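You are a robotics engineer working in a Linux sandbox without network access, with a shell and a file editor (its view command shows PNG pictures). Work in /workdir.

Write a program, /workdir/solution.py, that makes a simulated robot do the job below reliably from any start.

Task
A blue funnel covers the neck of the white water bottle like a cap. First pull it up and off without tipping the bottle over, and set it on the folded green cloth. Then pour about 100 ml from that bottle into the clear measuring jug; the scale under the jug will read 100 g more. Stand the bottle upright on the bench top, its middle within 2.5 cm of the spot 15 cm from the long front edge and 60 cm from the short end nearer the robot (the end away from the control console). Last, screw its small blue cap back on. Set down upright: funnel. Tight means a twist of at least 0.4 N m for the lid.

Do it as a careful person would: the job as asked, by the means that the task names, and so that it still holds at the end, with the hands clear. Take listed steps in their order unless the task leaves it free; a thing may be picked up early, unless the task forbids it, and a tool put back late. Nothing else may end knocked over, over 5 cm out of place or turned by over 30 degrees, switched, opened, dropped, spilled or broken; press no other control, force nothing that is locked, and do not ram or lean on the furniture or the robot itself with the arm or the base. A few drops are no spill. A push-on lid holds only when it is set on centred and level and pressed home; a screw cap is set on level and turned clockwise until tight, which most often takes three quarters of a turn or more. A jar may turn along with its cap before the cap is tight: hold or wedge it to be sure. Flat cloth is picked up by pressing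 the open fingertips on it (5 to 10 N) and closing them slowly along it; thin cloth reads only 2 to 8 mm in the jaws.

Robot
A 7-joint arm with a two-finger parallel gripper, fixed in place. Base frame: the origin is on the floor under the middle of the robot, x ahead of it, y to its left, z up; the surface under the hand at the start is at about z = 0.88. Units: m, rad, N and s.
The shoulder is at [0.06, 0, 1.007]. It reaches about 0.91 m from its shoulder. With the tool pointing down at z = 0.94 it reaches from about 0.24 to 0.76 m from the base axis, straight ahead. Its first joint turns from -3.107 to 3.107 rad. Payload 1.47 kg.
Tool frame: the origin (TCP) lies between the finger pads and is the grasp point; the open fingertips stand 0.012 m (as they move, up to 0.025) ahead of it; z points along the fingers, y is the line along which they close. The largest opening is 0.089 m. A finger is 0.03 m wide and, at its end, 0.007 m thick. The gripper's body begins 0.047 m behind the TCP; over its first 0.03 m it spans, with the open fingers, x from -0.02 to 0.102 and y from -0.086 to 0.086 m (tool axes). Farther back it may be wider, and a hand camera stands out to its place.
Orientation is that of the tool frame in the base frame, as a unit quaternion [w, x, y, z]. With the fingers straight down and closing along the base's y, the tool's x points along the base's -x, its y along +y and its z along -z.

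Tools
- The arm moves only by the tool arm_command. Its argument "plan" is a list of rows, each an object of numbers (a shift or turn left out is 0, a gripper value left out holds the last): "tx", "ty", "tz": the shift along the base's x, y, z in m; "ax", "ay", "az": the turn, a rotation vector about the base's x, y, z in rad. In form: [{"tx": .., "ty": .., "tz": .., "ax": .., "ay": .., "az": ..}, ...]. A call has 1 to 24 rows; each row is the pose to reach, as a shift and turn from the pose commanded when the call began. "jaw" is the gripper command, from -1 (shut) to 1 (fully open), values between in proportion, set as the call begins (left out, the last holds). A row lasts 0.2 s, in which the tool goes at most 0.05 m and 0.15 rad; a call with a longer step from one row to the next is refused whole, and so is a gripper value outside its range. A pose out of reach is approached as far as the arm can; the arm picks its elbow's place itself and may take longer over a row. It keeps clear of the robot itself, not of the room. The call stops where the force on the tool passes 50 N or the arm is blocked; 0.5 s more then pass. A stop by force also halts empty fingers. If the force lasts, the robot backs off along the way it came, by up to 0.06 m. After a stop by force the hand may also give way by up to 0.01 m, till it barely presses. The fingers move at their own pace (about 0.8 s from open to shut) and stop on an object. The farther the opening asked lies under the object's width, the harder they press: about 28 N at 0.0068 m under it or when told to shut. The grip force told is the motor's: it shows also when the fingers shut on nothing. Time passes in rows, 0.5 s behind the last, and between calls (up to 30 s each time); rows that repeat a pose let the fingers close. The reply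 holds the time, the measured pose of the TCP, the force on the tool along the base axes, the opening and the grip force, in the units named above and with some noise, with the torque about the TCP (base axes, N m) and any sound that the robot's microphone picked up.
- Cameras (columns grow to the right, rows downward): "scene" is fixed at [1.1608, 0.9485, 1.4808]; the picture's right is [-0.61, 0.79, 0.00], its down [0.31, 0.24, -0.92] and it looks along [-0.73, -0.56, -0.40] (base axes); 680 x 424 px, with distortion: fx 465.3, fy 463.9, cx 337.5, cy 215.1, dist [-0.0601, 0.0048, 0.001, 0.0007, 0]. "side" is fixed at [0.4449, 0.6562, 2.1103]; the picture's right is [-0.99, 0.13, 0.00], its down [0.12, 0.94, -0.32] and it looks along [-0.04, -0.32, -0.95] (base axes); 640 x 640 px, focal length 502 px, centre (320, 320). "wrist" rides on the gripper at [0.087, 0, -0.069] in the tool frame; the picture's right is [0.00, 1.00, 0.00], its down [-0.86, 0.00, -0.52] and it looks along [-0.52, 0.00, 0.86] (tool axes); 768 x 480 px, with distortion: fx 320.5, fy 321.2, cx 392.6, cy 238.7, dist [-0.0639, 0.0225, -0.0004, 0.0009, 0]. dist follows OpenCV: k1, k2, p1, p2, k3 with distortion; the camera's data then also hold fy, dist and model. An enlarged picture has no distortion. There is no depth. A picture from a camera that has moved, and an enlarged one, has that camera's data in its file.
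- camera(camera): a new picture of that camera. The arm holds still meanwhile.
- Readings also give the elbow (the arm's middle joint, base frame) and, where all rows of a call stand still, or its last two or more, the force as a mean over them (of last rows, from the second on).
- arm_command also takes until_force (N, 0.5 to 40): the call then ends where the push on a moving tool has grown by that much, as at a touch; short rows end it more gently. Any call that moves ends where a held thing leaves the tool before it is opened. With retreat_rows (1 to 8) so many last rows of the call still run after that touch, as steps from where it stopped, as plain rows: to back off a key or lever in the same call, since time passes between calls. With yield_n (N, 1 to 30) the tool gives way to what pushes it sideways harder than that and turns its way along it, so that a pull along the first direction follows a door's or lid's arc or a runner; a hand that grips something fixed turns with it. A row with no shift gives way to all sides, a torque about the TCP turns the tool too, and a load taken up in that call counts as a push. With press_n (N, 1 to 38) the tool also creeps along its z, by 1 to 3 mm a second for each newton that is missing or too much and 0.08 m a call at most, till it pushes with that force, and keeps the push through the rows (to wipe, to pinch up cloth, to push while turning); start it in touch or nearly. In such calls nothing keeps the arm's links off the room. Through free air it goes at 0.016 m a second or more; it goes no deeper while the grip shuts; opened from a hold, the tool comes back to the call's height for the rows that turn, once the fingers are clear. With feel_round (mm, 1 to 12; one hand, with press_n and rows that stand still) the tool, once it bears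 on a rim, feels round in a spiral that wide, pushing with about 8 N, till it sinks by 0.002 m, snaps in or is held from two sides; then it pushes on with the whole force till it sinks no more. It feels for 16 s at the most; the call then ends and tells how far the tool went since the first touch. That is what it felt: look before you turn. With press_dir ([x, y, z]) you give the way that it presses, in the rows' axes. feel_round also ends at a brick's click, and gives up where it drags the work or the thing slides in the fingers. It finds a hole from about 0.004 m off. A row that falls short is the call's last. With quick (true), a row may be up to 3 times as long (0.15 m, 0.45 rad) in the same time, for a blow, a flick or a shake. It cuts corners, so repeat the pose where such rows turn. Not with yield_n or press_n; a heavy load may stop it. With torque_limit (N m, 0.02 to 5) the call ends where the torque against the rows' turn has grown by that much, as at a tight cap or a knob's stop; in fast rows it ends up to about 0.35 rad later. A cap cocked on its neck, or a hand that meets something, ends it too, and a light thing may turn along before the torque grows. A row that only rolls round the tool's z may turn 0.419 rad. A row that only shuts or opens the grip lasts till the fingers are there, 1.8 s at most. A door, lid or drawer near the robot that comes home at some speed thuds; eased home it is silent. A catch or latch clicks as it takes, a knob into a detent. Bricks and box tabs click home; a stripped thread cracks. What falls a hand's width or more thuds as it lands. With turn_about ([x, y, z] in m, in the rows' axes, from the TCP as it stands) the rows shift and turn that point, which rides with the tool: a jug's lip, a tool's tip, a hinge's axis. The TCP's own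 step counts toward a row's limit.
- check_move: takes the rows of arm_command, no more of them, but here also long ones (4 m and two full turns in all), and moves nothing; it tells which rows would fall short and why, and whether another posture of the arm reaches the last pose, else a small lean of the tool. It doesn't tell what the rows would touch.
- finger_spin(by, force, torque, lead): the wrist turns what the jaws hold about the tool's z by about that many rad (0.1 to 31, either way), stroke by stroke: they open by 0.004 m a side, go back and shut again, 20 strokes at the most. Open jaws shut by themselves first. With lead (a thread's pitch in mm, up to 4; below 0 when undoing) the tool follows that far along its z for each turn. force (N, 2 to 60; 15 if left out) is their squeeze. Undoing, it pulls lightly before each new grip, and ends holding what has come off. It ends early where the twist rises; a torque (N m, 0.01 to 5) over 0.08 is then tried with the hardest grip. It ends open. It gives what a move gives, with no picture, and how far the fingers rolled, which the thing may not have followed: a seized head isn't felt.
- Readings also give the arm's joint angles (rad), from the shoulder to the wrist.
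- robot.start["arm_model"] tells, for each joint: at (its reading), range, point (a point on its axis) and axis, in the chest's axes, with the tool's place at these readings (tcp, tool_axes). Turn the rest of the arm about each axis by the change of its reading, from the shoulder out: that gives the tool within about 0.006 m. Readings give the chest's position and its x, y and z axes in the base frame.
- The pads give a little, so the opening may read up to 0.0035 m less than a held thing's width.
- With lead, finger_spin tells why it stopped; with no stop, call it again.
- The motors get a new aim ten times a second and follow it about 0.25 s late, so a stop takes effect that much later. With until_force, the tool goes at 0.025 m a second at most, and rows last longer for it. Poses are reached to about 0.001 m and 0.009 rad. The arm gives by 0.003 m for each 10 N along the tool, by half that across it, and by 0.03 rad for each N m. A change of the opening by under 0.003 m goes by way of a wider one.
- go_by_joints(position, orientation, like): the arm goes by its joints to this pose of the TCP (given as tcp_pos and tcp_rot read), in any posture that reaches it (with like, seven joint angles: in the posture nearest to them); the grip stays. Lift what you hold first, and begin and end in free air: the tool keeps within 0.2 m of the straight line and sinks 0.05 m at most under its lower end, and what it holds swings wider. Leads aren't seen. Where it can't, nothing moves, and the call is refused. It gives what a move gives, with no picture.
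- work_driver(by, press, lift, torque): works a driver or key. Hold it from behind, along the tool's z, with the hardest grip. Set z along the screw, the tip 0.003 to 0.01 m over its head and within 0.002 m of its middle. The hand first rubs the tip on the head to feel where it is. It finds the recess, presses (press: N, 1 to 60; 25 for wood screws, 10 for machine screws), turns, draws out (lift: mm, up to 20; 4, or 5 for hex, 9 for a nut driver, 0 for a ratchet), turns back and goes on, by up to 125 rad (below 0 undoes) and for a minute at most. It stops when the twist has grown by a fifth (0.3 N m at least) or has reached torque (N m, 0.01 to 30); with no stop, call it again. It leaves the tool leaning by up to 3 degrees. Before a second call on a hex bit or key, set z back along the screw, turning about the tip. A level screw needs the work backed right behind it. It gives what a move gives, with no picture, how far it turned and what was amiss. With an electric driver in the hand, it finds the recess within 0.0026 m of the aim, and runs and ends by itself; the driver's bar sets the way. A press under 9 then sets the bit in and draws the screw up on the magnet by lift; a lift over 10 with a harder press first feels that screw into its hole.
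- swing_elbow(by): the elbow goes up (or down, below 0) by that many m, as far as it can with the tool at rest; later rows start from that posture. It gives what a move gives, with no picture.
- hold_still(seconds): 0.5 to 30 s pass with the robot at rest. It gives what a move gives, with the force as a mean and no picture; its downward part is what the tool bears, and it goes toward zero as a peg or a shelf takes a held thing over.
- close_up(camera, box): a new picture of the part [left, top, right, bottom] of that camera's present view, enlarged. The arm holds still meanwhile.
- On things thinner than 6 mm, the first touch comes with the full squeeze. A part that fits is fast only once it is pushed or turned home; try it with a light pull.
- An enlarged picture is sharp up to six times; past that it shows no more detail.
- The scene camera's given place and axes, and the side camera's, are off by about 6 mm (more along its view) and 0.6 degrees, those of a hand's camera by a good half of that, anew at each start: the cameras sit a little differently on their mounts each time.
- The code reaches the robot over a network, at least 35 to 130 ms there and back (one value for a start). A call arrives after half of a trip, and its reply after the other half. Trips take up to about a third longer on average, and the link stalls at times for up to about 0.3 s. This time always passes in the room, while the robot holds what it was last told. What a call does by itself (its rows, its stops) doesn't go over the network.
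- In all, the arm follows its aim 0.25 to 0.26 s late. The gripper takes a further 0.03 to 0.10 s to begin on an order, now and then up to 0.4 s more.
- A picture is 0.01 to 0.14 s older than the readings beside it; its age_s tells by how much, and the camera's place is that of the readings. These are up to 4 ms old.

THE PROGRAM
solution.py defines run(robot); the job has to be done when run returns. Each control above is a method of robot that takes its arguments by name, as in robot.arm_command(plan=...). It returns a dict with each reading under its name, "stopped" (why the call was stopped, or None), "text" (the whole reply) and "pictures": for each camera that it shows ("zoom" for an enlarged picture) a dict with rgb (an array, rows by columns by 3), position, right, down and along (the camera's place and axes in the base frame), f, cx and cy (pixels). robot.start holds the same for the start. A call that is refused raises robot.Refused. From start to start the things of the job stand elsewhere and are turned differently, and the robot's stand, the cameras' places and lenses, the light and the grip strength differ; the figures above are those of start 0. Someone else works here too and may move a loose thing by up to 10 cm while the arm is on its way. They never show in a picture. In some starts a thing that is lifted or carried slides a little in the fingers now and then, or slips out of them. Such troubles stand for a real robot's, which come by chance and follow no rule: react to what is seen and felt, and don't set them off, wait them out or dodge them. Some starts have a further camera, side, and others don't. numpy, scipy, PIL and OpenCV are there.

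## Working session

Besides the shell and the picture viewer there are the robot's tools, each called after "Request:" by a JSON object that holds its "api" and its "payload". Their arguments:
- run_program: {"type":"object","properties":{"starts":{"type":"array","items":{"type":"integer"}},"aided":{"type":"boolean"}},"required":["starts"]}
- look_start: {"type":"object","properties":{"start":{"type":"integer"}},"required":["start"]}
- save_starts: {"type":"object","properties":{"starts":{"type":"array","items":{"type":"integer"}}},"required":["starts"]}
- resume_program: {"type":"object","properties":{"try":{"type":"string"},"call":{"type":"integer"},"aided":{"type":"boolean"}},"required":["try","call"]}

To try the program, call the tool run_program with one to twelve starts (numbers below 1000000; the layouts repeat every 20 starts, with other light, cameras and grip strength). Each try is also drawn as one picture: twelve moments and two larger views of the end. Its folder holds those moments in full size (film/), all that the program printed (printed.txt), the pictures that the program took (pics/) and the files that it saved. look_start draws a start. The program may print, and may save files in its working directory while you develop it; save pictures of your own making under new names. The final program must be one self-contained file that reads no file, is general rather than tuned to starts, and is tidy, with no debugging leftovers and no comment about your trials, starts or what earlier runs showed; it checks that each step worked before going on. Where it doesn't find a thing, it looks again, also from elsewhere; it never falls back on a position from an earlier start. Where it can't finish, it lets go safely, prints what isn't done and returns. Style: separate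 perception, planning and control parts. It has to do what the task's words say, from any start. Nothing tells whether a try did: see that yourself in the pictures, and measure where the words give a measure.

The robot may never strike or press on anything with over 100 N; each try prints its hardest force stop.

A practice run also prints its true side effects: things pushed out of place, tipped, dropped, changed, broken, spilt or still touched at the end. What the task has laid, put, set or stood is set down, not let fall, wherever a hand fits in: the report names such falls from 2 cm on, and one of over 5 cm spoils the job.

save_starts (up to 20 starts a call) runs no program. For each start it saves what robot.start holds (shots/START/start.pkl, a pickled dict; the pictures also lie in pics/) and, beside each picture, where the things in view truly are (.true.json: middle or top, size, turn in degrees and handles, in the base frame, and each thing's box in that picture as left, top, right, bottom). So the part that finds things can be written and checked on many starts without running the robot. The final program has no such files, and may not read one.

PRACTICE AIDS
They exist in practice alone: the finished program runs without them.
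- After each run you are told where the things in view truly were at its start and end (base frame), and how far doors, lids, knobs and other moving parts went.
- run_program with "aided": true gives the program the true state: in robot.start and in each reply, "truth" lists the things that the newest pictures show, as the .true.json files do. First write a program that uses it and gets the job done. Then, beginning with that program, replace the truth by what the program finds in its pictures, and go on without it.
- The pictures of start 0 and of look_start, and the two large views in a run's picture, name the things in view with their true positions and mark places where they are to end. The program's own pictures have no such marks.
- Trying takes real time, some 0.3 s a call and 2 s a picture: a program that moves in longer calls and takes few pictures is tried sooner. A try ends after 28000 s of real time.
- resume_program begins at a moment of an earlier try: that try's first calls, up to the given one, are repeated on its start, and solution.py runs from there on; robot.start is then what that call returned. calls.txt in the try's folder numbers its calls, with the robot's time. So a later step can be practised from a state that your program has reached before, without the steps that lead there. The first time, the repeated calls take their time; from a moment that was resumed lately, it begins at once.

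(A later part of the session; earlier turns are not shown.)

Request:
{"api": "run_program", "payload": {"starts": [0,3], "aided": true}}

```text
start 0: the program ran to its end; ended at 310 s after 205 calls; force stops 0; side effects: rinse bottle/cap is still touched; picture: runs/016_start0/film.png
truly, at the start (base frame, m): funnel middle [0.509, 0.173, 1.069], turned 104.0 degrees; folded cleaning cloth middle [0.484, 0.742, 0.89], turned 101.0 degrees; rinse water bottle middle [0.511, 0.163, 0.974], turned 104.0 degrees; measuring jug middle [0.538, -0.115, 0.97], turned -90.0 degrees; bench top top [0.6, 0.6, 0.88], turned -90.0 degrees; kitchen scale tare button middle [0.434, -0.155, 0.899], slid to -0.0 (shut 0.0, open 0.002); kitchen scale middle [0.52, -0.1, 0.889], turned -90.0 degrees
truly, at the end (base frame, m): funnel middle [0.473, 0.738, 0.963], turned 144.0 degrees; folded cleaning cloth middle [0.484, 0.742, 0.89], turned 101.0 degrees; rinse water bottle middle [0.525, 0.244, 0.974], turned 110.0 degrees; measuring jug middle [0.538, -0.115, 0.97], turned -90.0 degrees; bench top top [0.6, 0.6, 0.88], turned -90.0 degrees; lid middle [0.522, 0.242, 1.079], turned -44.0 degrees; valve body middle [0.755, 0.24, 0.895], turned -73.0 degrees; valve body middle [0.755, 0.3, 0.894], turned -90.0 degrees; sample tray middle [0.8, 0.27, 0.902], turned -90.0 degrees; connector housing middle [0.748, 0.402, 0.891], turned -87.0 degrees; scrap tray middle [0.77, 0.11, 0.902], turned -90.0 degrees; valve body middle [0.84, 0.24, 0.895], turned -39.0 degrees; connector housing middle [0.748, 0.46, 0.891], turned -99.0 degrees; connector housing middle [0.798, 0.402, 0.891], turned -105.0 degrees; valve body middle [0.84, 0.3, 0.895], turned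 -56.0 degrees; housing tray middle [0.8, 0.43, 0.902], turned -90.0 degrees
truly, parts that move: kitchen scale tare button slides from 0 (shut) to 2 (open) mm: -0 at the start, -0 to -0 on the way, -0 at the end; seal test button slides from 0 (shut) to 4 (open) mm: -0 at the start, -0 to -0 on the way, -0 at the end; sealing screw turns from 0 (shut) to 1980 (open) degrees: 0 at the start, 0 to 0 on the way, 0 at the end
Trouble as I tried to pour the water: the bottle is not seen in the hand

start 3: the program ran to its end; ended at 262 s after 182 calls; force stops 0; side effects: rinse bottle/cap is still touched; picture: runs/016_start3/film.png
truly, at the start (base frame, m): funnel middle [0.529, 0.175, 1.069], turned -15.0 degrees; folded cleaning cloth middle [0.184, 0.665, 0.89], turned 161.0 degrees; rinse water bottle middle [0.52, 0.178, 0.974], turned -15.0 degrees; measuring jug middle [0.674, 0.017, 0.97], turned -45.0 degrees; bench top top [0.212, 0.566, 0.88], turned -45.0 degrees; lid middle [0.29, 0.318, 0.888], turned -45.0 degrees
truly, at the end (base frame, m): funnel middle [0.192, 0.667, 0.963], turned 42.0 degrees; folded cleaning cloth middle [0.184, 0.665, 0.89], turned 161.0 degrees; rinse water bottle middle [0.416, 0.262, 0.974], turned 16.0 degrees; measuring jug middle [0.674, 0.017, 0.97], turned -45.0 degrees; bench top top [0.212, 0.566, 0.88], turned -45.0 degrees; lid middle [0.417, 0.262, 1.08], turned -1.0 degrees; valve body middle [0.576, 0.421, 0.895], turned -28.0 degrees; valve body middle [0.534, 0.463, 0.894], turned -45.0 degrees; sample tray middle [0.587, 0.474, 0.902], turned -45.0 degrees; scrap tray middle [0.679, 0.34, 0.902], turned -45.0 degrees; connector housing middle [0.457, 0.531, 0.891], turned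 -42.0 degrees; valve body middle [0.636, 0.481, 0.895], turned 6.0 degrees; connector housing middle [0.416, 0.572, 0.891], turned -54.0 degrees; valve body middle [0.594, 0.523, 0.895], turned -11.0 degrees; connector housing middle [0.492, 0.566, 0.891], turned -60.0 degrees; housing tray middle [0.474, 0.587, 0.902], turned -45.0 degrees
truly, parts that move: kitchen scale tare button slides from 0 (shut) to 2 (open) mm: -0 at the start, -0 to -0 on the way, -0 at the end; seal test button slides from 0 (shut) to 4 (open) mm: -0 at the start, -0 to -0 on the way, -0 at the end; pressure plate slides from 0 (shut) to 52 (open) mm: 0 at the start, 0 to 0 on the way, 0 at the end; sealing screw turns from 0 (shut) to 1980 (open) degrees: 0 at the start, 0 to 0 on the way, 0 at the end
```

```bash
cd /workdir; ls; ls runs; wc -l src/*; cat build.sh; cat dev/spy.py
```

```text
__pycache__
build.sh
dev
kin0.py
mont.py
pics
runs
shots
solution.py
src
start0
tr.py
v
002_start0
003_start0
004_start0
005_start0
006_start0
007_start0
008_start0
009_start0
010_start0
011_start0
012_start0
013_start0
014_start22
014_start24
014_start25
014_start27
014_start28
014_start31
014_start32
014_start34
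014_start37
014_start39
015_start22
015_start24
015_start25
015_start27
015_start32
015_start34
015_start37
015_start39
016_start0
016_start3
  130 src/a_head.py
  160 src/b_pic.py
  320 src/c_things.py
  336 src/d_plan.py
  113 src/e_ctl.py
  420 src/f_job.py
 1479 total
#!/bin/sh
# ./build.sh dev -> with logging wrapper; ./build.sh -> final
cd /workdir; cat src/*.py > solution.py; [ "$1" = dev ] && cat dev/spy.py >> solution.py; python3 -m py_compile solution.py && wc -l solution.py

# ---------------------------------------------------------------- development wrapper
import time as _t, traceback as _tb, pickle as _pk
np.set_printoptions(precision=4,suppress=True,linewidth=220)
_log=open('log.txt','w',buffering=1); _n=[0]; _truth={}
def L(*a): print(*a,file=_log)
class _Spy:
    def __init__(s,r): s._r=r; s.start=r.start; s.Refused=r.Refused
    def __getattr__(s,name):
        f=getattr(s._r,name)
        def g(**k):
            try: r=f(**k)
            except Exception as e: L('  REFUSED',name,e); raise
            _n[0]+=1
            opt={a:b for a,b in k.items() if a not in('plan','position','orientation','like')}
            if 'tcp_pos' in r:
                ex={a:b for a,b in r.items() if a not in('stopped','text','clock','tcp_pos','tcp_rot','ft_force','torque','gripper_width','grip_force','joint angles','elbow','chest position','chest axes','truth','pictures','mean force',"joints allow a turn about the tool's z of")}
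                L(f' {_n[0]}',name[:5],len(k.get('plan',[])),opt or '',r['clock'],r['stopped'] or '',r['tcp_pos'],'F',r.get('mean force',r['ft_force']),'Tz',r['torque'][2],'w',r['gripper_width'],'q',np.round(r['joint angles'],1),ex or '')
            elif name=='check_move': L(f' {_n[0]} check',r['text'][:150])
            else: L(f' {_n[0]}',name)
            for t in r.get('truth',[]):
                c=t.get('centre',t.get('top')); o=_truth.get(t['name'])
                if t['name'] in('funnel','lid','rinse water bottle','measuring jug','folded cleaning cloth') and (o is None or norm(np.subtract(c,o[0]))>.002 or abs(t.get('tilt',0)-o[1])>1):
                    _truth[t['name']]=(c,t.get('tilt',0)); L('     TRUTH',t['name'],c,'yaw',t.get('yaw'),'tilt',t.get('tilt'))
            return r
        return g
def _wrap(name):
    f=globals()[name]
    def g(*a,**k):
        r=f(*a,**k); L('   >',name,r); return r
    globals()[name]=g
    for k,v in FINDERS.items():
        if v is f: FINDERS[k]=g
for _x in [x for x in globals() if x.startswith('find_') and x!='find_round']+['read_scale']: _wrap(_x)
def _wrapm(name):
    f=getattr(Job,name)
    def g(s,*a,**k):
        L('==',name,*[x for x in a if isinstance(x,str)])
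        try: r=f(s,*a,**k)
        except Trouble as e: L('!!',name,e); raise
        if isinstance(r,Way): L('   way',round(r.margin,2),np.round(r.first,1),(round(np.degrees(wrap(r.choice.toward-bearing(-r.choice.front)))),round(np.degrees(r.choice.azimuth-r.choice.toward))) if isinstance(r.choice,Pour) else '')
        return r
    setattr(Job,name,g)
for _x in 'survey move_funnel check_funnel pour_water pick_bottle tip_out stand_bottle shift_cap pick_cap set_cap_on screw_cap let_go search enter choose'.split():
    if hasattr(Job,_x): _wrapm(_x)
_run=run
def run(robot):
    t=_t.time()
    try: _run(_Spy(robot))
    except SystemExit: pass
    L('real',round(_t.time()-t))
```

```bash
cd /workdir; cat src/a_head.py src/b_pic.py
```

```text
"""Uncap a bottle (funnel to the cloth), pour 100 g into the jug, stand the bottle on its spot, screw the cap on.

Parts: known sizes, geometry, perception (wrist camera only), planning, control, and the job's steps.
Units are m, rad, N and s in the base frame; masses are in g.
"""
import copy
from dataclasses import dataclass
from functools import cached_property
from itertools import islice

import cv2
import numpy as np
from scipy.optimize import least_squares
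from scipy.spatial.transform import Rotation

# ======================================================================================
# Known sizes
# ======================================================================================

BENCH_Z = 0.88
SPOT_FROM_END, SPOT_FROM_FRONT = 0.60, 0.15
POUR_GRAMS = 100.0
TIGHT_TORQUE = 0.4

BOTTLE_RADIUS, BOTTLE_HEIGHT, NECK_RADIUS = 0.036, 0.188, 0.0138
RING_RADIUS, RING_TUBE, RING_HEIGHT = 0.0170, 0.0016, 0.171
FUNNEL_RADIUS, FUNNEL_HEIGHT, FUNNEL_SEAT = 0.0575, 0.125, 0.127
CAP_RADIUS, CAP_HEIGHT, CAPPED_HEIGHT, THREAD_PITCH = 0.017, 0.016, 0.192, 0.004
CLOTH_SIDE, CLOTH_HEIGHT = 0.165, 0.02
SCALE_HEIGHT, DISPLAY_SIZE, DISPLAY_TO_PLATE = 0.018, (0.062, 0.026), 0.086
JUG_RADIUS, JUG_FOOT_RADIUS, JUG_HEIGHT = 0.059, 0.051, 0.145

# Round things as (height over their foot, radius).
FUNNEL_PROFILE = [(0.003, FUNNEL_RADIUS), (0.005, FUNNEL_RADIUS), (0.072, 0.008), (FUNNEL_HEIGHT, 0.005)]
CAP_PROFILE = [(0.0, CAP_RADIUS), (CAP_HEIGHT, CAP_RADIUS)]
CAPPED_PROFILE = [(0.0, CAP_RADIUS), (CAPPED_HEIGHT - RING_HEIGHT, CAP_RADIUS)]
JUG_PROFILE = [(0.0, JUG_FOOT_RADIUS), (JUG_HEIGHT, JUG_RADIUS)]
BOTTLE_PROFILE = [(0.0, BOTTLE_RADIUS), (0.125, BOTTLE_RADIUS), (0.168, RING_RADIUS), (BOTTLE_HEIGHT, RING_RADIUS)]

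# The display's digits 0 to 9: 13 rows of 9 shades of ink each, DIGIT_PITCH apart.
DIGIT_PITCH, DIGIT_ADVANCE = 0.00125, 0.011
DIGIT_PATTERNS = """
111222101118cdc81017dc9bd701cd404db13dd202cd34ec101cd45ec101cd55ec212ce44ed212dd32de514ec118fd9de8012aefe910111343100
111221100114aca10028cddb1003c87db1002416db1001116eb1001116eb1001116eb1001116eb1001116eb100288bfd8733eeeeedd4132222221
11122100013bded8202cfcbde915ed316ec2133115ed111112cfa01013bfc20014cfc30004dea20002cf9100006eebaaaa27deeeeed3122222220
101121000129ccb8202becacda14cc314dc3122113dc211146bd81111aee92111146aeb2122112ce66dc212ce63dfc9bed315ceeec51111343211
11100111011005bb601102bdd701118dbd70115d89e7012cc29e7119e519e715ea219e81afdccdeda8bbbbdeda11111ae81111119e71111112221
1121111101adcccca11cea988711de4000002de4342002efdeec603eeb8bed3133102ce7111001be84ba213de63dfb8cfd205ceeec40001343100
111121000116cdc92016ddacd912cd6138614dc2121005ec8cca306eec9bdb26ed313dd45ed211ce53ee413de419fc8bfc2129eeec41111343110
0111111104bbbbbba43aaaaabc4011115ca111112bc4011118d9101113dd3111119ea111112de5110115fd2110118fc1100119ea1000112220000
000121000028bbb8301ac969ca13cc313bb33cd413cc317db7ac7114bdddb413ce636dc36ec212be76fd212ce74ef959ed315ceeed61112343211
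000111000028bbb7101adb8bc704dc414cb25ec212bc45ed313cd63cea6add615deebcd6113443ce4279315ed22cfc9df8114cffe921112443111
"""


class Trouble(Exception):
    """A step cannot be finished."""


# ======================================================================================
# Geometry
# ======================================================================================

UP = np.array([0.0, 0.0, 1.0])
rad = np.radians
norm = np.linalg.norm


def heading(angle):
    return np.array([np.cos(angle), np.sin(angle), 0.0])


def bearing(vector):
    return float(np.arctan2(vector[1], vector[0]))


def wrap(angle):
    return (angle + np.pi) % (2 * np.pi) - np.pi


def at_height(point, z):
    return np.array([point[0], point[1], z])


def apart(a, b):
    """Distance between two points as seen from above."""
    return float(np.hypot(a[0] - b[0], a[1] - b[1]))


def turn(vector):
    """Rotation matrix of a rotation vector."""
    return cv2.Rodrigues(np.asarray(vector, float))[0]


def turn_vector(matrix):
    return Rotation.from_matrix(matrix).as_rotvec()


def tool_axes(azimuth, pitch):
    """The tool pointing along an azimuth and pitched below the level, with its camera on top."""
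    z = heading(azimuth) * np.cos(pitch) - UP * np.sin(pitch)
    x = heading(azimuth) * np.sin(pitch) + UP * np.cos(pitch)
    return np.column_stack([x, np.cross(z, x), z])


def shifted(pose, by):
    return pose[0] + by, pose[1]


def backed(pose, distance):
    """The pose drawn back along the fingers."""
    return shifted(pose, -distance * pose[1][:, 2])


def rolled(pose, angle):
    return pose[0], pose[1] @ turn(UP * angle)


def steps_between(start, end, step, angle):
    """Poses on the straight way to end, at most step and angle apart."""
    shift, rotation = end[0] - start[0], turn_vector(end[1] @ start[1].T)
    count = int(max(1, np.ceil(norm(shift) / step), np.ceil(norm(rotation) / angle)))
    return [(start[0] + shift * i / count, turn(rotation * i / count) @ start[1]) for i in range(1, count + 1)]


def pose_of(reply):
    w, x, y, z = reply["tcp_rot"]
    return np.array(reply["tcp_pos"], float), Rotation.from_quat([x, y, z, w]).as_matrix()


# ======================================================================================
# Perception: pictures and the camera's mount
# ======================================================================================

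class Picture:
    """A picture of the wrist camera with its geometry.

    mount is the shared correction of the camera's given place: a shift and a turn in the tool's axes.
    balance is the colour balance, which an enlarged picture takes over from a whole one.
    """

    def __init__(self, data, readings, mount, balance=None):
        self.tcp, self.tool = pose_of(readings)
        self.opening = readings["gripper_width"]
        self.mount = mount
        self.given_place = np.array(data["position"], float)
        u, _, v = np.linalg.svd(np.array([data["right"], data["down"], data["along"]], float))
        self.given_axes = (u @ v).T
        self.focal = np.array([data["f"], data.get("fy", data["f"])], float)
        self.middle = np.array([data["cx"], data["cy"]], float)
        self.distortion = np.array(data.get("dist", np.zeros(5)), float)
        self.size = np.array(data["rgb"].shape[1::-1])
        self.free = self._beside_hand()
        rgb = data["rgb"].astype(np.float32)
        self.balance = self._grey_balance(rgb) if balance is None else balance
        self.rgb = rgb * self.balance
        self.grey = self.rgb.mean(2)

    @property
    def place(self):
        return self.given_place + self.tool @ self.mount[:3]

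    @property
    def axes(self):
        return turn(self.tool @ self.mount[3:]) @ self.given_axes

    def project(self, points):
        """Pixels of points; far outside the picture for those that are not in front of the lens."""
        local = (np.asarray(points, float) - self.place) @ self.axes
        depth = np.maximum(local[..., 2], 1e-6)
        x, y = np.clip(local[..., 0] / depth, -3, 3), np.clip(local[..., 1] / depth, -3, 3)
        k1, k2, p1, p2, k3 = self.distortion
        r2 = x * x + y * y
        radial = 1 + r2 * (k1 + r2 * (k2 + r2 * k3))
        bent = np.stack([x * radial + 2 * p1 * x * y + p2 * (r2 + 2 * x * x),
                         y * radial + 2 * p2 * x * y + p1 * (r2 + 2 * y * y)], -1)
        return bent * self.focal + self.middle

    def rays(self, pixels):
        matrix = np.array([[self.focal[0], 0, self.middle[0]], [0, self.focal[1], self.middle[1]], [0, 0, 1]])
        flat = cv2.undistortPoints(np.array(pixels, float).reshape(-1, 1, 2), matrix, self.distortion)[:, 0]
        rays = np.c_[flat, np.ones(len(flat))] @ self.axes.T
        return rays / norm(rays, axis=1)[:, None]

    def on_level(self, pixels, z):
        rays = self.rays(pixels)
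        return self.place + rays * ((z - self.place[2]) / np.minimum(rays[:, 2], -1e-3))[:, None]

    def sample(self, image, points):
        """The values of an image of this picture at a grid of points (rows by columns by 3)."""
        pixels = self.project(points).astype(np.float32)
        return cv2.remap(image.astype(np.float32), pixels[..., 0], pixels[..., 1], cv2.INTER_LINEAR)

    def sees(self, points):
        return self.sample(self.free, points) > 0.99

    @cached_property
    def blue(self):
        r, g, b = cv2.split(cv2.GaussianBlur(self.rgb, (0, 0), 0.7))
        return ((b - r > 0.2 * (b + 25)) & (b - g > 0.12 * (b + 25))).astype(np.uint8)

    @cached_property
    def green(self):
        r, g, b = cv2.split(cv2.GaussianBlur(self.rgb, (0, 0), 0.7))
        return (g - np.maximum(r, b) > 0.15 * (g + 25)).astype(np.uint8)

    def hiding(self, profile, foot, up):
        """This picture with a round thing, such as a held one, masked out."""
        across = np.cross(up, self.tool[:, 1])
        circle = np.array([np.cos(a) * across + np.sin(a) * self.tool[:, 1] for a in rad(np.arange(0, 360, 15))])
        heights, radii = np.array(profile).T
        levels = np.union1d(heights, np.linspace(heights[0], heights[-1], 12))
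        rims = [self.project(foot + h * up + (np.interp(h, heights, radii) + 0.002) * circle) for h in levels]
        other = copy.copy(self)
        other.free = self.free.copy()
        for lower, upper in zip(rims, rims[1:]):
            cv2.fillConvexPoly(other.free, cv2.convexHull(np.round(np.vstack([lower, upper])).astype(np.int32)), 0)
        return other

    def as_from(self, pose):
        """This picture's geometry with the tool at another pose."""
        other = copy.copy(self)
        other.tcp, other.tool = pose
        other.given_place = other.tcp + other.tool @ self.tool.T @ (self.given_place - self.tcp)
        other.given_axes = other.tool @ self.tool.T @ self.given_axes
        return other

    def _beside_hand(self):
        """Mask of the pixels that the gripper does not cover."""
        half = self.opening / 2
        tip = 0.027 - 0.28 * half
        boxes = [((-0.03, 0.034), (-0.06, 0.06), (-0.056, -0.047))]
        for side in (-1, 1):
            for out, front, back in ((0.009, 0.0, 0.025), (0.014, 0.02, 0.07), (0.024, 0.058, 0.075)):
                boxes.append(((-0.017, 0.017), (side * (half - 0.002), side * (half + out)), (tip - back, tip - front)))
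        free = np.ones(self.size[::-1], np.uint8)
        for box in boxes:
            corners = np.stack(np.meshgrid(*box), -1).reshape(-1, 3)
            pixels = self.project(self.tcp + corners @ self.tool.T)
            cv2.fillConvexPoly(free, cv2.convexHull(np.round(pixels).astype(np.int32)), 0)
        return cv2.erode(free, np.ones((9, 9), np.uint8), borderValue=0)

    def _grey_balance(self, rgb):
        """Gains that make the pale, colourless surfaces come out at the same neutral grey in any light."""
        pixels = rgb[self.free > 0][::7]
        brightness = pixels.mean(1)
        pale = (np.ptp(pixels, axis=1) < 0.25 * brightness) & (brightness >= np.median(brightness))
        return (190 / np.median(pixels[pale] if pale.sum() > 50 else pixels, axis=0)).astype(np.float32)


def matched_features(pictures):
    """Pairs of pictures with the pixels at which both show the same points."""
    sift = cv2.SIFT_create(1500, contrastThreshold=0.02)
    found = [sift.detectAndCompute(np.clip(p.grey, 0, 255).astype(np.uint8), p.free) for p in pictures]
    pairs = []
    for i, (keys_a, marks_a) in enumerate(found):
        for j, (keys_b, marks_b) in enumerate(found[:i]):
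            if min(len(keys_a), len(keys_b)) < 10 or norm(pictures[i].place - pictures[j].place) < 0.05:
                continue
            matches = [m for m, n in cv2.BFMatcher().knnMatch(marks_a, marks_b, k=2) if m.distance < 0.75 * n.distance]
            if matches:
                pairs.append((pictures[i], np.array([keys_a[m.queryIdx].pt for m in matches]) - 0.25,
                              pictures[j], np.array([keys_b[m.trainIdx].pt for m in matches]) - 0.25))
    return pairs


def ray_misses(a, pixels_a, b, pixels_b):
    """By how many pixels the rays of matched points pass each other."""
    rays_a, rays_b, base = a.rays(pixels_a), b.rays(pixels_b), b.place - a.place
    spread = np.hypot(norm(np.cross(base, rays_a), axis=1), norm(np.cross(base, rays_b), axis=1))
    return np.cross(rays_a, rays_b) @ base / spread * a.focal[0]


def calibrate_mount(pictures):
    """Corrects the pictures' shared camera mount so that their rays to the same points meet."""
    mount = pictures[0].mount
    usual_error = np.repeat([0.003, 0.005], 3)
    pairs = matched_features(pictures)

    def misses(guess):
        mount[:] = guess * usual_error
        return np.concatenate([ray_misses(*pair) / 0.3 for pair in pairs] + [guess])

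    for gate in (6.0, 1.5):
        keep = [np.abs(ray_misses(*pair)) < gate for pair in pairs]
        pairs = [(a, pa[k], b, pb[k]) for (a, pa, b, pb), k in zip(pairs, keep) if k.sum() >= 5]
        if pairs:
            misses(least_squares(misses, mount / usual_error, loss="soft_l1", diff_step=1e-3).x)
```

```bash
cd /workdir; cat src/c_things.py
```

```text
# ======================================================================================
# Perception: the things
# ======================================================================================

WORK_AREA = (np.array([0.3, 0.0, 0.0]), 0.95)


def level_grid(centre, z, xs, ys, angle=0.0):
    """Points on a level: xs along the angle by column, ys to its left by row."""
    return (at_height(centre, z) + xs[None, :, None] * heading(angle) + ys[:, None, None] * heading(angle + np.pi / 2))


def square_grid(area, z, step):
    centre, half = area
    steps = np.arange(-half, half, step)
    return level_grid(centre, z, steps, steps)


def annulus(inner, outer):
    size = int(np.ceil(outer))
    distance = np.hypot(*np.mgrid[-size:size + 1, -size:size + 1])
    kernel = ((distance >= inner) & (distance <= outer)).astype(np.float32)
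    return kernel / kernel.sum()


def peaks(score, least, spacing, count):
    """Rows and columns of the highest local maxima."""
    score = score.astype(np.float32)
    top = (score >= cv2.dilate(score, np.ones((spacing, spacing), np.uint8))) & (score > least)
    found = []
    for cell in sorted(zip(*np.nonzero(top)), key=lambda cell: -score[cell]):
        if len(found) < count and all(apart(cell, other) > spacing / 2 for other in found):
            found.append(cell)
    return found


def outline_gaps(place, rays, foot, profile):
    """By how much rays pass outside the outline of an upright round thing."""
    heights, radii = np.array(profile).T
    levels = np.union1d(heights, np.arange(heights[0], heights[-1], 0.002))
    reach = (foot[2] + levels - place[2])[None, :] / np.minimum(rays[:, 2:], -1e-3)
    across = place[:2] + reach[..., None] * rays[:, None, :2] - foot[:2]
    return (norm(across, axis=2) - np.interp(levels, heights, radii)).min(1)


def blue_outline(picture):
    """Pixels on the border of the blue patches, leaving out where the hand cuts them."""
    border = picture.blue - cv2.erode(picture.blue, cv2.getStructuringElement(cv2.MORPH_CROSS, (3, 3)))
    return np.argwhere(border * picture.free > 0)[:, ::-1].astype(float)


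def fit_round(pictures, foot, profile):
    """Fits a round blue thing to the outlines near foot; gives its foot and the share of outline points that agree."""
    radius = max(r for _, r in profile)
    views = [(p.place, p.rays(pixels)) for p in pictures for pixels in [blue_outline(p)] if len(pixels)]
    guess = np.array([foot[0], foot[1], 0.0])

    def gaps(x):
        return np.concatenate([outline_gaps(place, rays, at_height(x, foot[2]), profile) - x[2]
                               for place, rays in views] + [[3 * x[2]]])

    for gate in (0.45 * radius, 0.2 * radius):
        near = [np.abs(outline_gaps(place, rays, at_height(guess, foot[2]), profile)) < gate for place, rays in views]
        views = [(place, rays[keep][::1 + keep.sum() // 300]) for (place, rays), keep in zip(views, near) if keep.any()]
        if sum(len(rays) for _, rays in views) < 20:
            return foot, 0.0
        guess = least_squares(gaps, guess, loss="cauchy", f_scale=0.001, x_scale=0.001).x
    return at_height(guess, foot[2]), float(np.mean(np.abs(gaps(guess * [1, 1, 0])) < 0.002))


def round_candidates(pictures, profile, foot_z, area):
    """Feet of patches that are blue as far as this profile reaches and no farther, each with a score."""
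    step = profile[0][1] / 5
    grid = square_grid(area, foot_z + (profile[0][0] + profile[1][0]) / 2, step)
    seen = [picture.sees(grid) for picture in pictures]
    blue = sum(picture.sample(picture.blue, grid) * mask for picture, mask in zip(pictures, seen)).astype(np.float32)
    seen = sum(seen).astype(np.float32)
    clear = 5 + 0.008 / step
    inside, outside = [cv2.filter2D(blue, -1, kernel) / np.maximum(cv2.filter2D(seen, -1, kernel), 0.7)
                       for kernel in (annulus(0, 4.5), annulus(clear, clear + 2))]
    return [(at_height(grid[cell], foot_z), (inside - outside)[cell]) for cell in peaks(inside - outside, 0.4, 9, 4)]


def find_round(pictures, profile, heights, area=WORK_AREA):
    """The foot of the upright round blue thing with this profile that stands at one of these heights; or None."""
    best, best_score = None, 0.0
    for z in heights:
        for guess, score in round_candidates(pictures, profile, z, area):
            foot, agreement = fit_round(pictures, guess, profile)
            if agreement > 0.6 and agreement ** 2 * score > best_score:
                best, best_score = foot, agreement ** 2 * score
    return best


def find_funnel(pictures):
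    return find_round(pictures, FUNNEL_PROFILE, BENCH_Z + np.array([FUNNEL_SEAT, CLOTH_HEIGHT, 0.0]))


def find_cap(pictures):
    return find_round(pictures, CAP_PROFILE, [BENCH_Z])


def find_capped_bottle(pictures):
    """The foot of the standing bottle with its cap on; or None."""
    foot = find_round(pictures, CAPPED_PROFILE, [BENCH_Z + RING_HEIGHT])
    return None if foot is None else at_height(foot, BENCH_Z)


def ring_gaps(place, rays, middle, up):
    """By how much rays pass outside the blue ring on the bottle's neck."""
    side = np.cross(up, [0.0, 1.0, 0.0])
    angles = rad(np.arange(0, 360, 2))[:, None]
    circle = middle - place + (RING_RADIUS - RING_TUBE) * (np.cos(angles) * side + np.sin(angles) * np.cross(up, side))
    return np.sqrt(np.maximum((circle ** 2).sum(1) - (rays @ circle.T) ** 2, 1e-12)).min(1) - RING_TUBE


def ring_candidates(picture):
    """For each thin, bent blue patch: the rays of its outer border, and where it is if it is as wide as the ring."""
    for contour in cv2.findContours(picture.blue * picture.free, cv2.RETR_EXTERNAL, cv2.CHAIN_APPROX_NONE)[0]:
        hull = cv2.convexHull(contour)
        if len(contour) < 30:
            continue
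        patch = cv2.drawContours(np.zeros_like(picture.blue), [contour], -1, 1, -1) * picture.blue
        thickness = 2 * cv2.distanceTransform(patch, cv2.DIST_L2, 3).max()
        if thickness > 0.3 * max(cv2.minAreaRect(hull)[1]):
            continue
        outer = [p for p in contour[::1 + len(contour) // 300, 0] if cv2.pointPolygonTest(hull, p.astype(float), True) < 1]
        rays = picture.rays(outer)
        a, b = np.unravel_index((rays @ rays.T).argmin(), (len(rays), len(rays)))
        yield rays, picture.place + (rays[a] + rays[b]) * RING_RADIUS / norm(rays[a] - rays[b])


def fit_ring(gaps, guess):
    """The best fit of a ring's border and its typical error."""
    fit = least_squares(lambda change: gaps(guess + change), np.zeros(len(guess)), loss="soft_l1", f_scale=0.0003)
    return guess + fit.x, np.percentile(np.abs(fit.fun), 75)


def find_bottle(pictures):
    """The foot of the open bottle standing on the bench, found by its blue ring; or None.

    From above, the ring's known height tells how far it is; from the side, its width does.
    """
    z = BENCH_Z + RING_HEIGHT
    best, least_error = None, 0.0007
    for picture in pictures:
        for rays, middle in ring_candidates(picture):
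            drop = picture.place[2] - z
            if abs(middle[2] - z) < 0.008 + 0.15 * abs(drop):
                guess = picture.on_level(picture.project(middle), z)[0, :2] if drop > 0.08 else middle
                fit, error = fit_ring(lambda x: ring_gaps(picture.place, rays, np.r_[x, z][:3], UP), guess)
                if error < least_error:
                    best, least_error = at_height(fit, BENCH_Z), error
    return best


def find_held_ring(picture):
    """For a bottle in the hand: its ring in the tool frame and the tool's pitch that holds it upright; or None."""
    place = (picture.place - picture.tcp) @ picture.tool
    for rays, middle in ring_candidates(picture):
        middle = (middle - picture.tcp) @ picture.tool
        if abs(middle[1]) < 0.012 and abs(middle[2]) < 0.04:
            fit, error = fit_ring(lambda x: ring_gaps(place, rays @ picture.tool, x[:3], tool_axes(0.0, x[3])[2]),
                                  np.r_[middle, 0.1])
            if error < 0.0005:
                return fit[:3], fit[3]
    return None


def find_cloth(pictures):
    """The middle of the top of the flat, square, evenly green patch, which may have a blue thing on it; or None."""
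    step = 0.004
    grid = square_grid(WORK_AREA, BENCH_Z + 0.7 * CLOTH_HEIGHT, step)
    seen = [picture.sees(grid) & (picture.sample(picture.blue, grid) < 0.5) for picture in pictures]
    green = sum(picture.sample(picture.green, grid) * mask for picture, mask in zip(pictures, seen))
    shade = sum(picture.sample(picture.rgb[..., 1], grid) * mask for picture, mask in zip(pictures, seen))
    seen = sum(seen)
    labels = cv2.connectedComponents((green > 0.5 * seen).astype(np.uint8))[1]
    best, least_misfit = None, 1.0
    for label in np.nonzero(np.bincount(labels.ravel())[1:] * step ** 2 > 0.3 * CLOTH_SIDE ** 2)[0] + 1:
        patch = (labels == label).astype(np.uint8)
        middle, sides, _ = cv2.minAreaRect(grid[patch > 0][:, :2].astype(np.float32))
        hull = cv2.fillConvexPoly(np.zeros_like(patch), cv2.convexHull(cv2.findNonZero(patch)), 1)
        covered = (patch | hull * (seen == 0)).sum() * step ** 2 / np.prod(sides)
        core = cv2.erode(patch, np.ones((3, 3), np.uint8)) > 0
        low, high = np.percentile(shade[core] / seen[core], [8, 92])
        misfit = max(np.abs(np.array(sides) - CLOTH_SIDE).max() / 0.025, (1 - covered) / 0.2, (1 - low / high) / 0.4)
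        if misfit < least_misfit:
            best, least_misfit = at_height(middle, BENCH_Z + CLOTH_HEIGHT), misfit
    return best


def find_jug(pictures, near):
    """The middle of the rim of the jug that stands near a place, found from the circles of rim and foot; or None."""
    step, plate_z = 0.002, BENCH_Z + SCALE_HEIGHT
    total, visible = 0.0, 0.0
    for z, radius in ((plate_z + JUG_HEIGHT, JUG_RADIUS - 0.001), (plate_z + 0.003, JUG_FOOT_RADIUS - 0.001)):
        grid = square_grid((near, 0.12 + JUG_RADIUS), z, step)
        ring = annulus(radius / step - 1.2, radius / step + 1.2)
        rows, columns = np.indices(ring.shape) - len(ring) // 2
        facing = np.exp(2j * np.arctan2(rows, columns)) * ring
        for picture in pictures:
            gy, gx = np.gradient(cv2.GaussianBlur(picture.sample(picture.grey, grid), (0, 0), 0.7))
            seen = cv2.erode(picture.sees(grid).astype(np.float32), np.ones((5, 5), np.uint8))
            edge = (gx + 1j * gy) ** 2 / (gx ** 2 + gy ** 2 + 4) * seen
            total = total + cv2.filter2D(edge.real, -1, facing.real) + cv2.filter2D(edge.imag, -1, facing.imag)
            visible = visible + cv2.filter2D(seen, -1, ring)
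    score = total / np.maximum(visible, 1.0)
    cell = np.unravel_index(score.argmax(), score.shape)
    return at_height(grid[cell], plate_z + JUG_HEIGHT) if score[cell] > 0.5 else None


def find_display(pictures):
    """The middle of the scale's display, a pale green oblong on dark ground, and its way of reading; or None."""
    z = BENCH_Z + SCALE_HEIGHT
    best, least_misfit = None, 1.0
    for picture in pictures:
        r, g, b = cv2.split(cv2.GaussianBlur(picture.rgb, (0, 0), 0.7))
        reach = int(0.04 * picture.focal[0] / max(picture.place[2] - z, 0.1)) // 2 * 2 + 1
        brightest = cv2.dilate(cv2.blur(g, (3, 3)), np.ones((reach // 2, reach // 2), np.uint8))
        ground = cv2.morphologyEx(g, cv2.MORPH_OPEN, np.ones((reach, reach), np.uint8))
        lit = (g > (brightest + ground) / 2) & (g > 1.15 * ground) & (picture.free > 0)
        for contour in cv2.findContours(lit.astype(np.uint8), cv2.RETR_LIST, cv2.CHAIN_APPROX_NONE)[0]:
            if len(contour) < 40:
                continue
            hull = cv2.convexHull(contour)
            outline = picture.on_level(hull, z)[:, :2].astype(np.float32)
            middle, sides, angle = cv2.minAreaRect(outline)
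            misfit = max(np.abs(np.sort(sides)[::-1] - DISPLAY_SIZE).max() / 0.007,
                         (1 - cv2.contourArea(outline) / (np.prod(sides) + 1e-9)) / 0.2)
            if misfit < least_misfit:
                inside = (cv2.fillConvexPoly(np.zeros(g.shape, np.uint8), hull, 1) > 0) & lit
                if 0.015 < np.median(((g - np.maximum(r, b)) / (g + 1))[inside]) < 0.2:
                    along = rad(angle if sides[0] > sides[1] else angle + 90)
                    along += np.pi * (heading(along + np.pi / 2)[:2] @ middle < 0)
                    best, least_misfit = (at_height(middle, z), along), misfit
    return best


def read_scale(picture, display):
    """The grams that an enlarged picture of the display shows, or None."""
    middle, along = display
    fine = DIGIT_PITCH / 4
    grid = level_grid(middle, middle[2], np.arange(-106, 70) * fine, -np.arange(-46, 32) * fine, along)
    ink = -cv2.GaussianBlur(picture.sample(picture.grey, grid), (0, 0), 1.5)
    windows = np.lib.stride_tricks.sliding_window_view(ink, (49, 33))[..., ::4, ::4]
    patterns = np.array([[int(shade, 16) for shade in line] for line in DIGIT_PATTERNS.split()], float)
    match = standardised(windows.reshape(*windows.shape[:2], -1)) @ standardised(patterns).T
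    likeness = match.max(2)
    line = np.unravel_index(likeness.argmax(), likeness.shape)[0]
    cells = sorted((cell for cell in peaks(likeness, 0.87, 49, 4) if abs(cell[0] - line) <= 3), key=lambda cell: cell[1])
    if len(cells) < 3 or np.abs(np.diff([column for _, column in cells]) - DIGIT_ADVANCE / fine).max() > 4:
        return None
    return int("".join(str(match[cell].argmax()) for cell in cells))


def standardised(rows):
    rows = rows - rows.mean(-1, keepdims=True)
    return rows / (norm(rows, axis=-1, keepdims=True) + 1e-6)


def edge_evidence(pictures, centre, angle, along, across):
    """For each offset across, how well the pictures show a straight edge along the angle at the bench's height."""
    grid = level_grid(centre, BENCH_Z, along, across, angle)
    total, views = np.zeros(grid.shape[:2]), np.zeros(grid.shape[:2])
    for picture in pictures:
        shade = np.log(picture.sample(picture.rgb, grid) + 10)
        tones = np.dstack([shade.mean(2), 2 * (shade[..., 2] - shade[..., 0])])
        slope = np.gradient(cv2.GaussianBlur(tones, (3, 5), 0), axis=0)
        steady = norm(cv2.blur(slope, (21, 1)), axis=2)
        busiest = cv2.dilate(cv2.blur(norm(slope, axis=2), (21, 1)), np.ones((5, 1), np.uint8))
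        seen = cv2.erode(picture.sees(grid).astype(np.uint8), np.ones((5, 5), np.uint8))
        total += (steady / (busiest + 0.002)) ** 2 * seen
        views += seen
    return np.exp(np.log((total + 0.02) / (views + 0.25)).mean(1))


def main_direction(pictures):
    """The direction, up to quarter turns, in which most level lines run."""
    grid = square_grid(WORK_AREA, BENCH_Z, 0.004)
    votes = np.zeros(180)
    for picture in pictures:
        gy, gx = np.gradient(cv2.GaussianBlur(picture.sample(picture.grey, grid), (0, 0), 1.5))
        seen = cv2.erode(picture.sees(grid).astype(np.uint8), np.ones((9, 9), np.uint8)) > 0
        votes += np.histogram(np.arctan2(gy, gx)[seen] % (np.pi / 2), 180, (0, np.pi / 2),
                              weights=np.minimum(np.hypot(gx, gy), 8)[seen])[0]
    votes = sum(np.roll(votes, shift) for shift in range(-3, 4))
    return (votes.argmax() + 0.5) * np.pi / 360


def find_bench(pictures, things):
    """The bench's corner at the near short end, the way along the front edge and the way inward; or None.

    The front edge runs between the robot and the things on the bench, and the short end lies beyond them.
    """
    things = np.array([at_height(thing, 0) for thing in things])
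    quarters = main_direction(pictures) + np.arange(4) * np.pi / 2
    inward = max(quarters, key=lambda angle: (things @ heading(angle)).min())
    best = (0.0, None, None)
    for angle in inward - np.pi / 2 + rad(np.arange(-2, 2.1, 0.25)):
        span = things @ heading(angle)
        offsets = np.arange(0.12, (things @ heading(angle + np.pi / 2)).min() - 0.02, 0.002)
        if len(offsets) < 10:
            return None
        evidence = edge_evidence(pictures, np.zeros(3), angle, np.arange(span.min() - 0.1, span.max() + 0.1, 0.004), offsets)
        best = max(best, (evidence.max(), angle, offsets[evidence.argmax()]), key=lambda entry: entry[0])
    front_evidence, angle, front = best
    if front_evidence < 0.3:
        return None
    inward, left = heading(angle + np.pi / 2), -heading(angle)
    offsets = np.arange(-1.0, 1.0, 0.002)
    evidence = edge_evidence(pictures, front * inward, angle + np.pi / 2, np.arange(0.01, 0.45, 0.004), offsets)
    span = things @ left
    evidence[(offsets > span.min() - 0.08) & (offsets < span.max() + 0.08)] = 0
    end = offsets[evidence.argmax()]
    if evidence.max() < 0.35:
        return None
    return at_height(front * inward + end * left, BENCH_Z), left * np.sign(span.mean() - end), inward
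```

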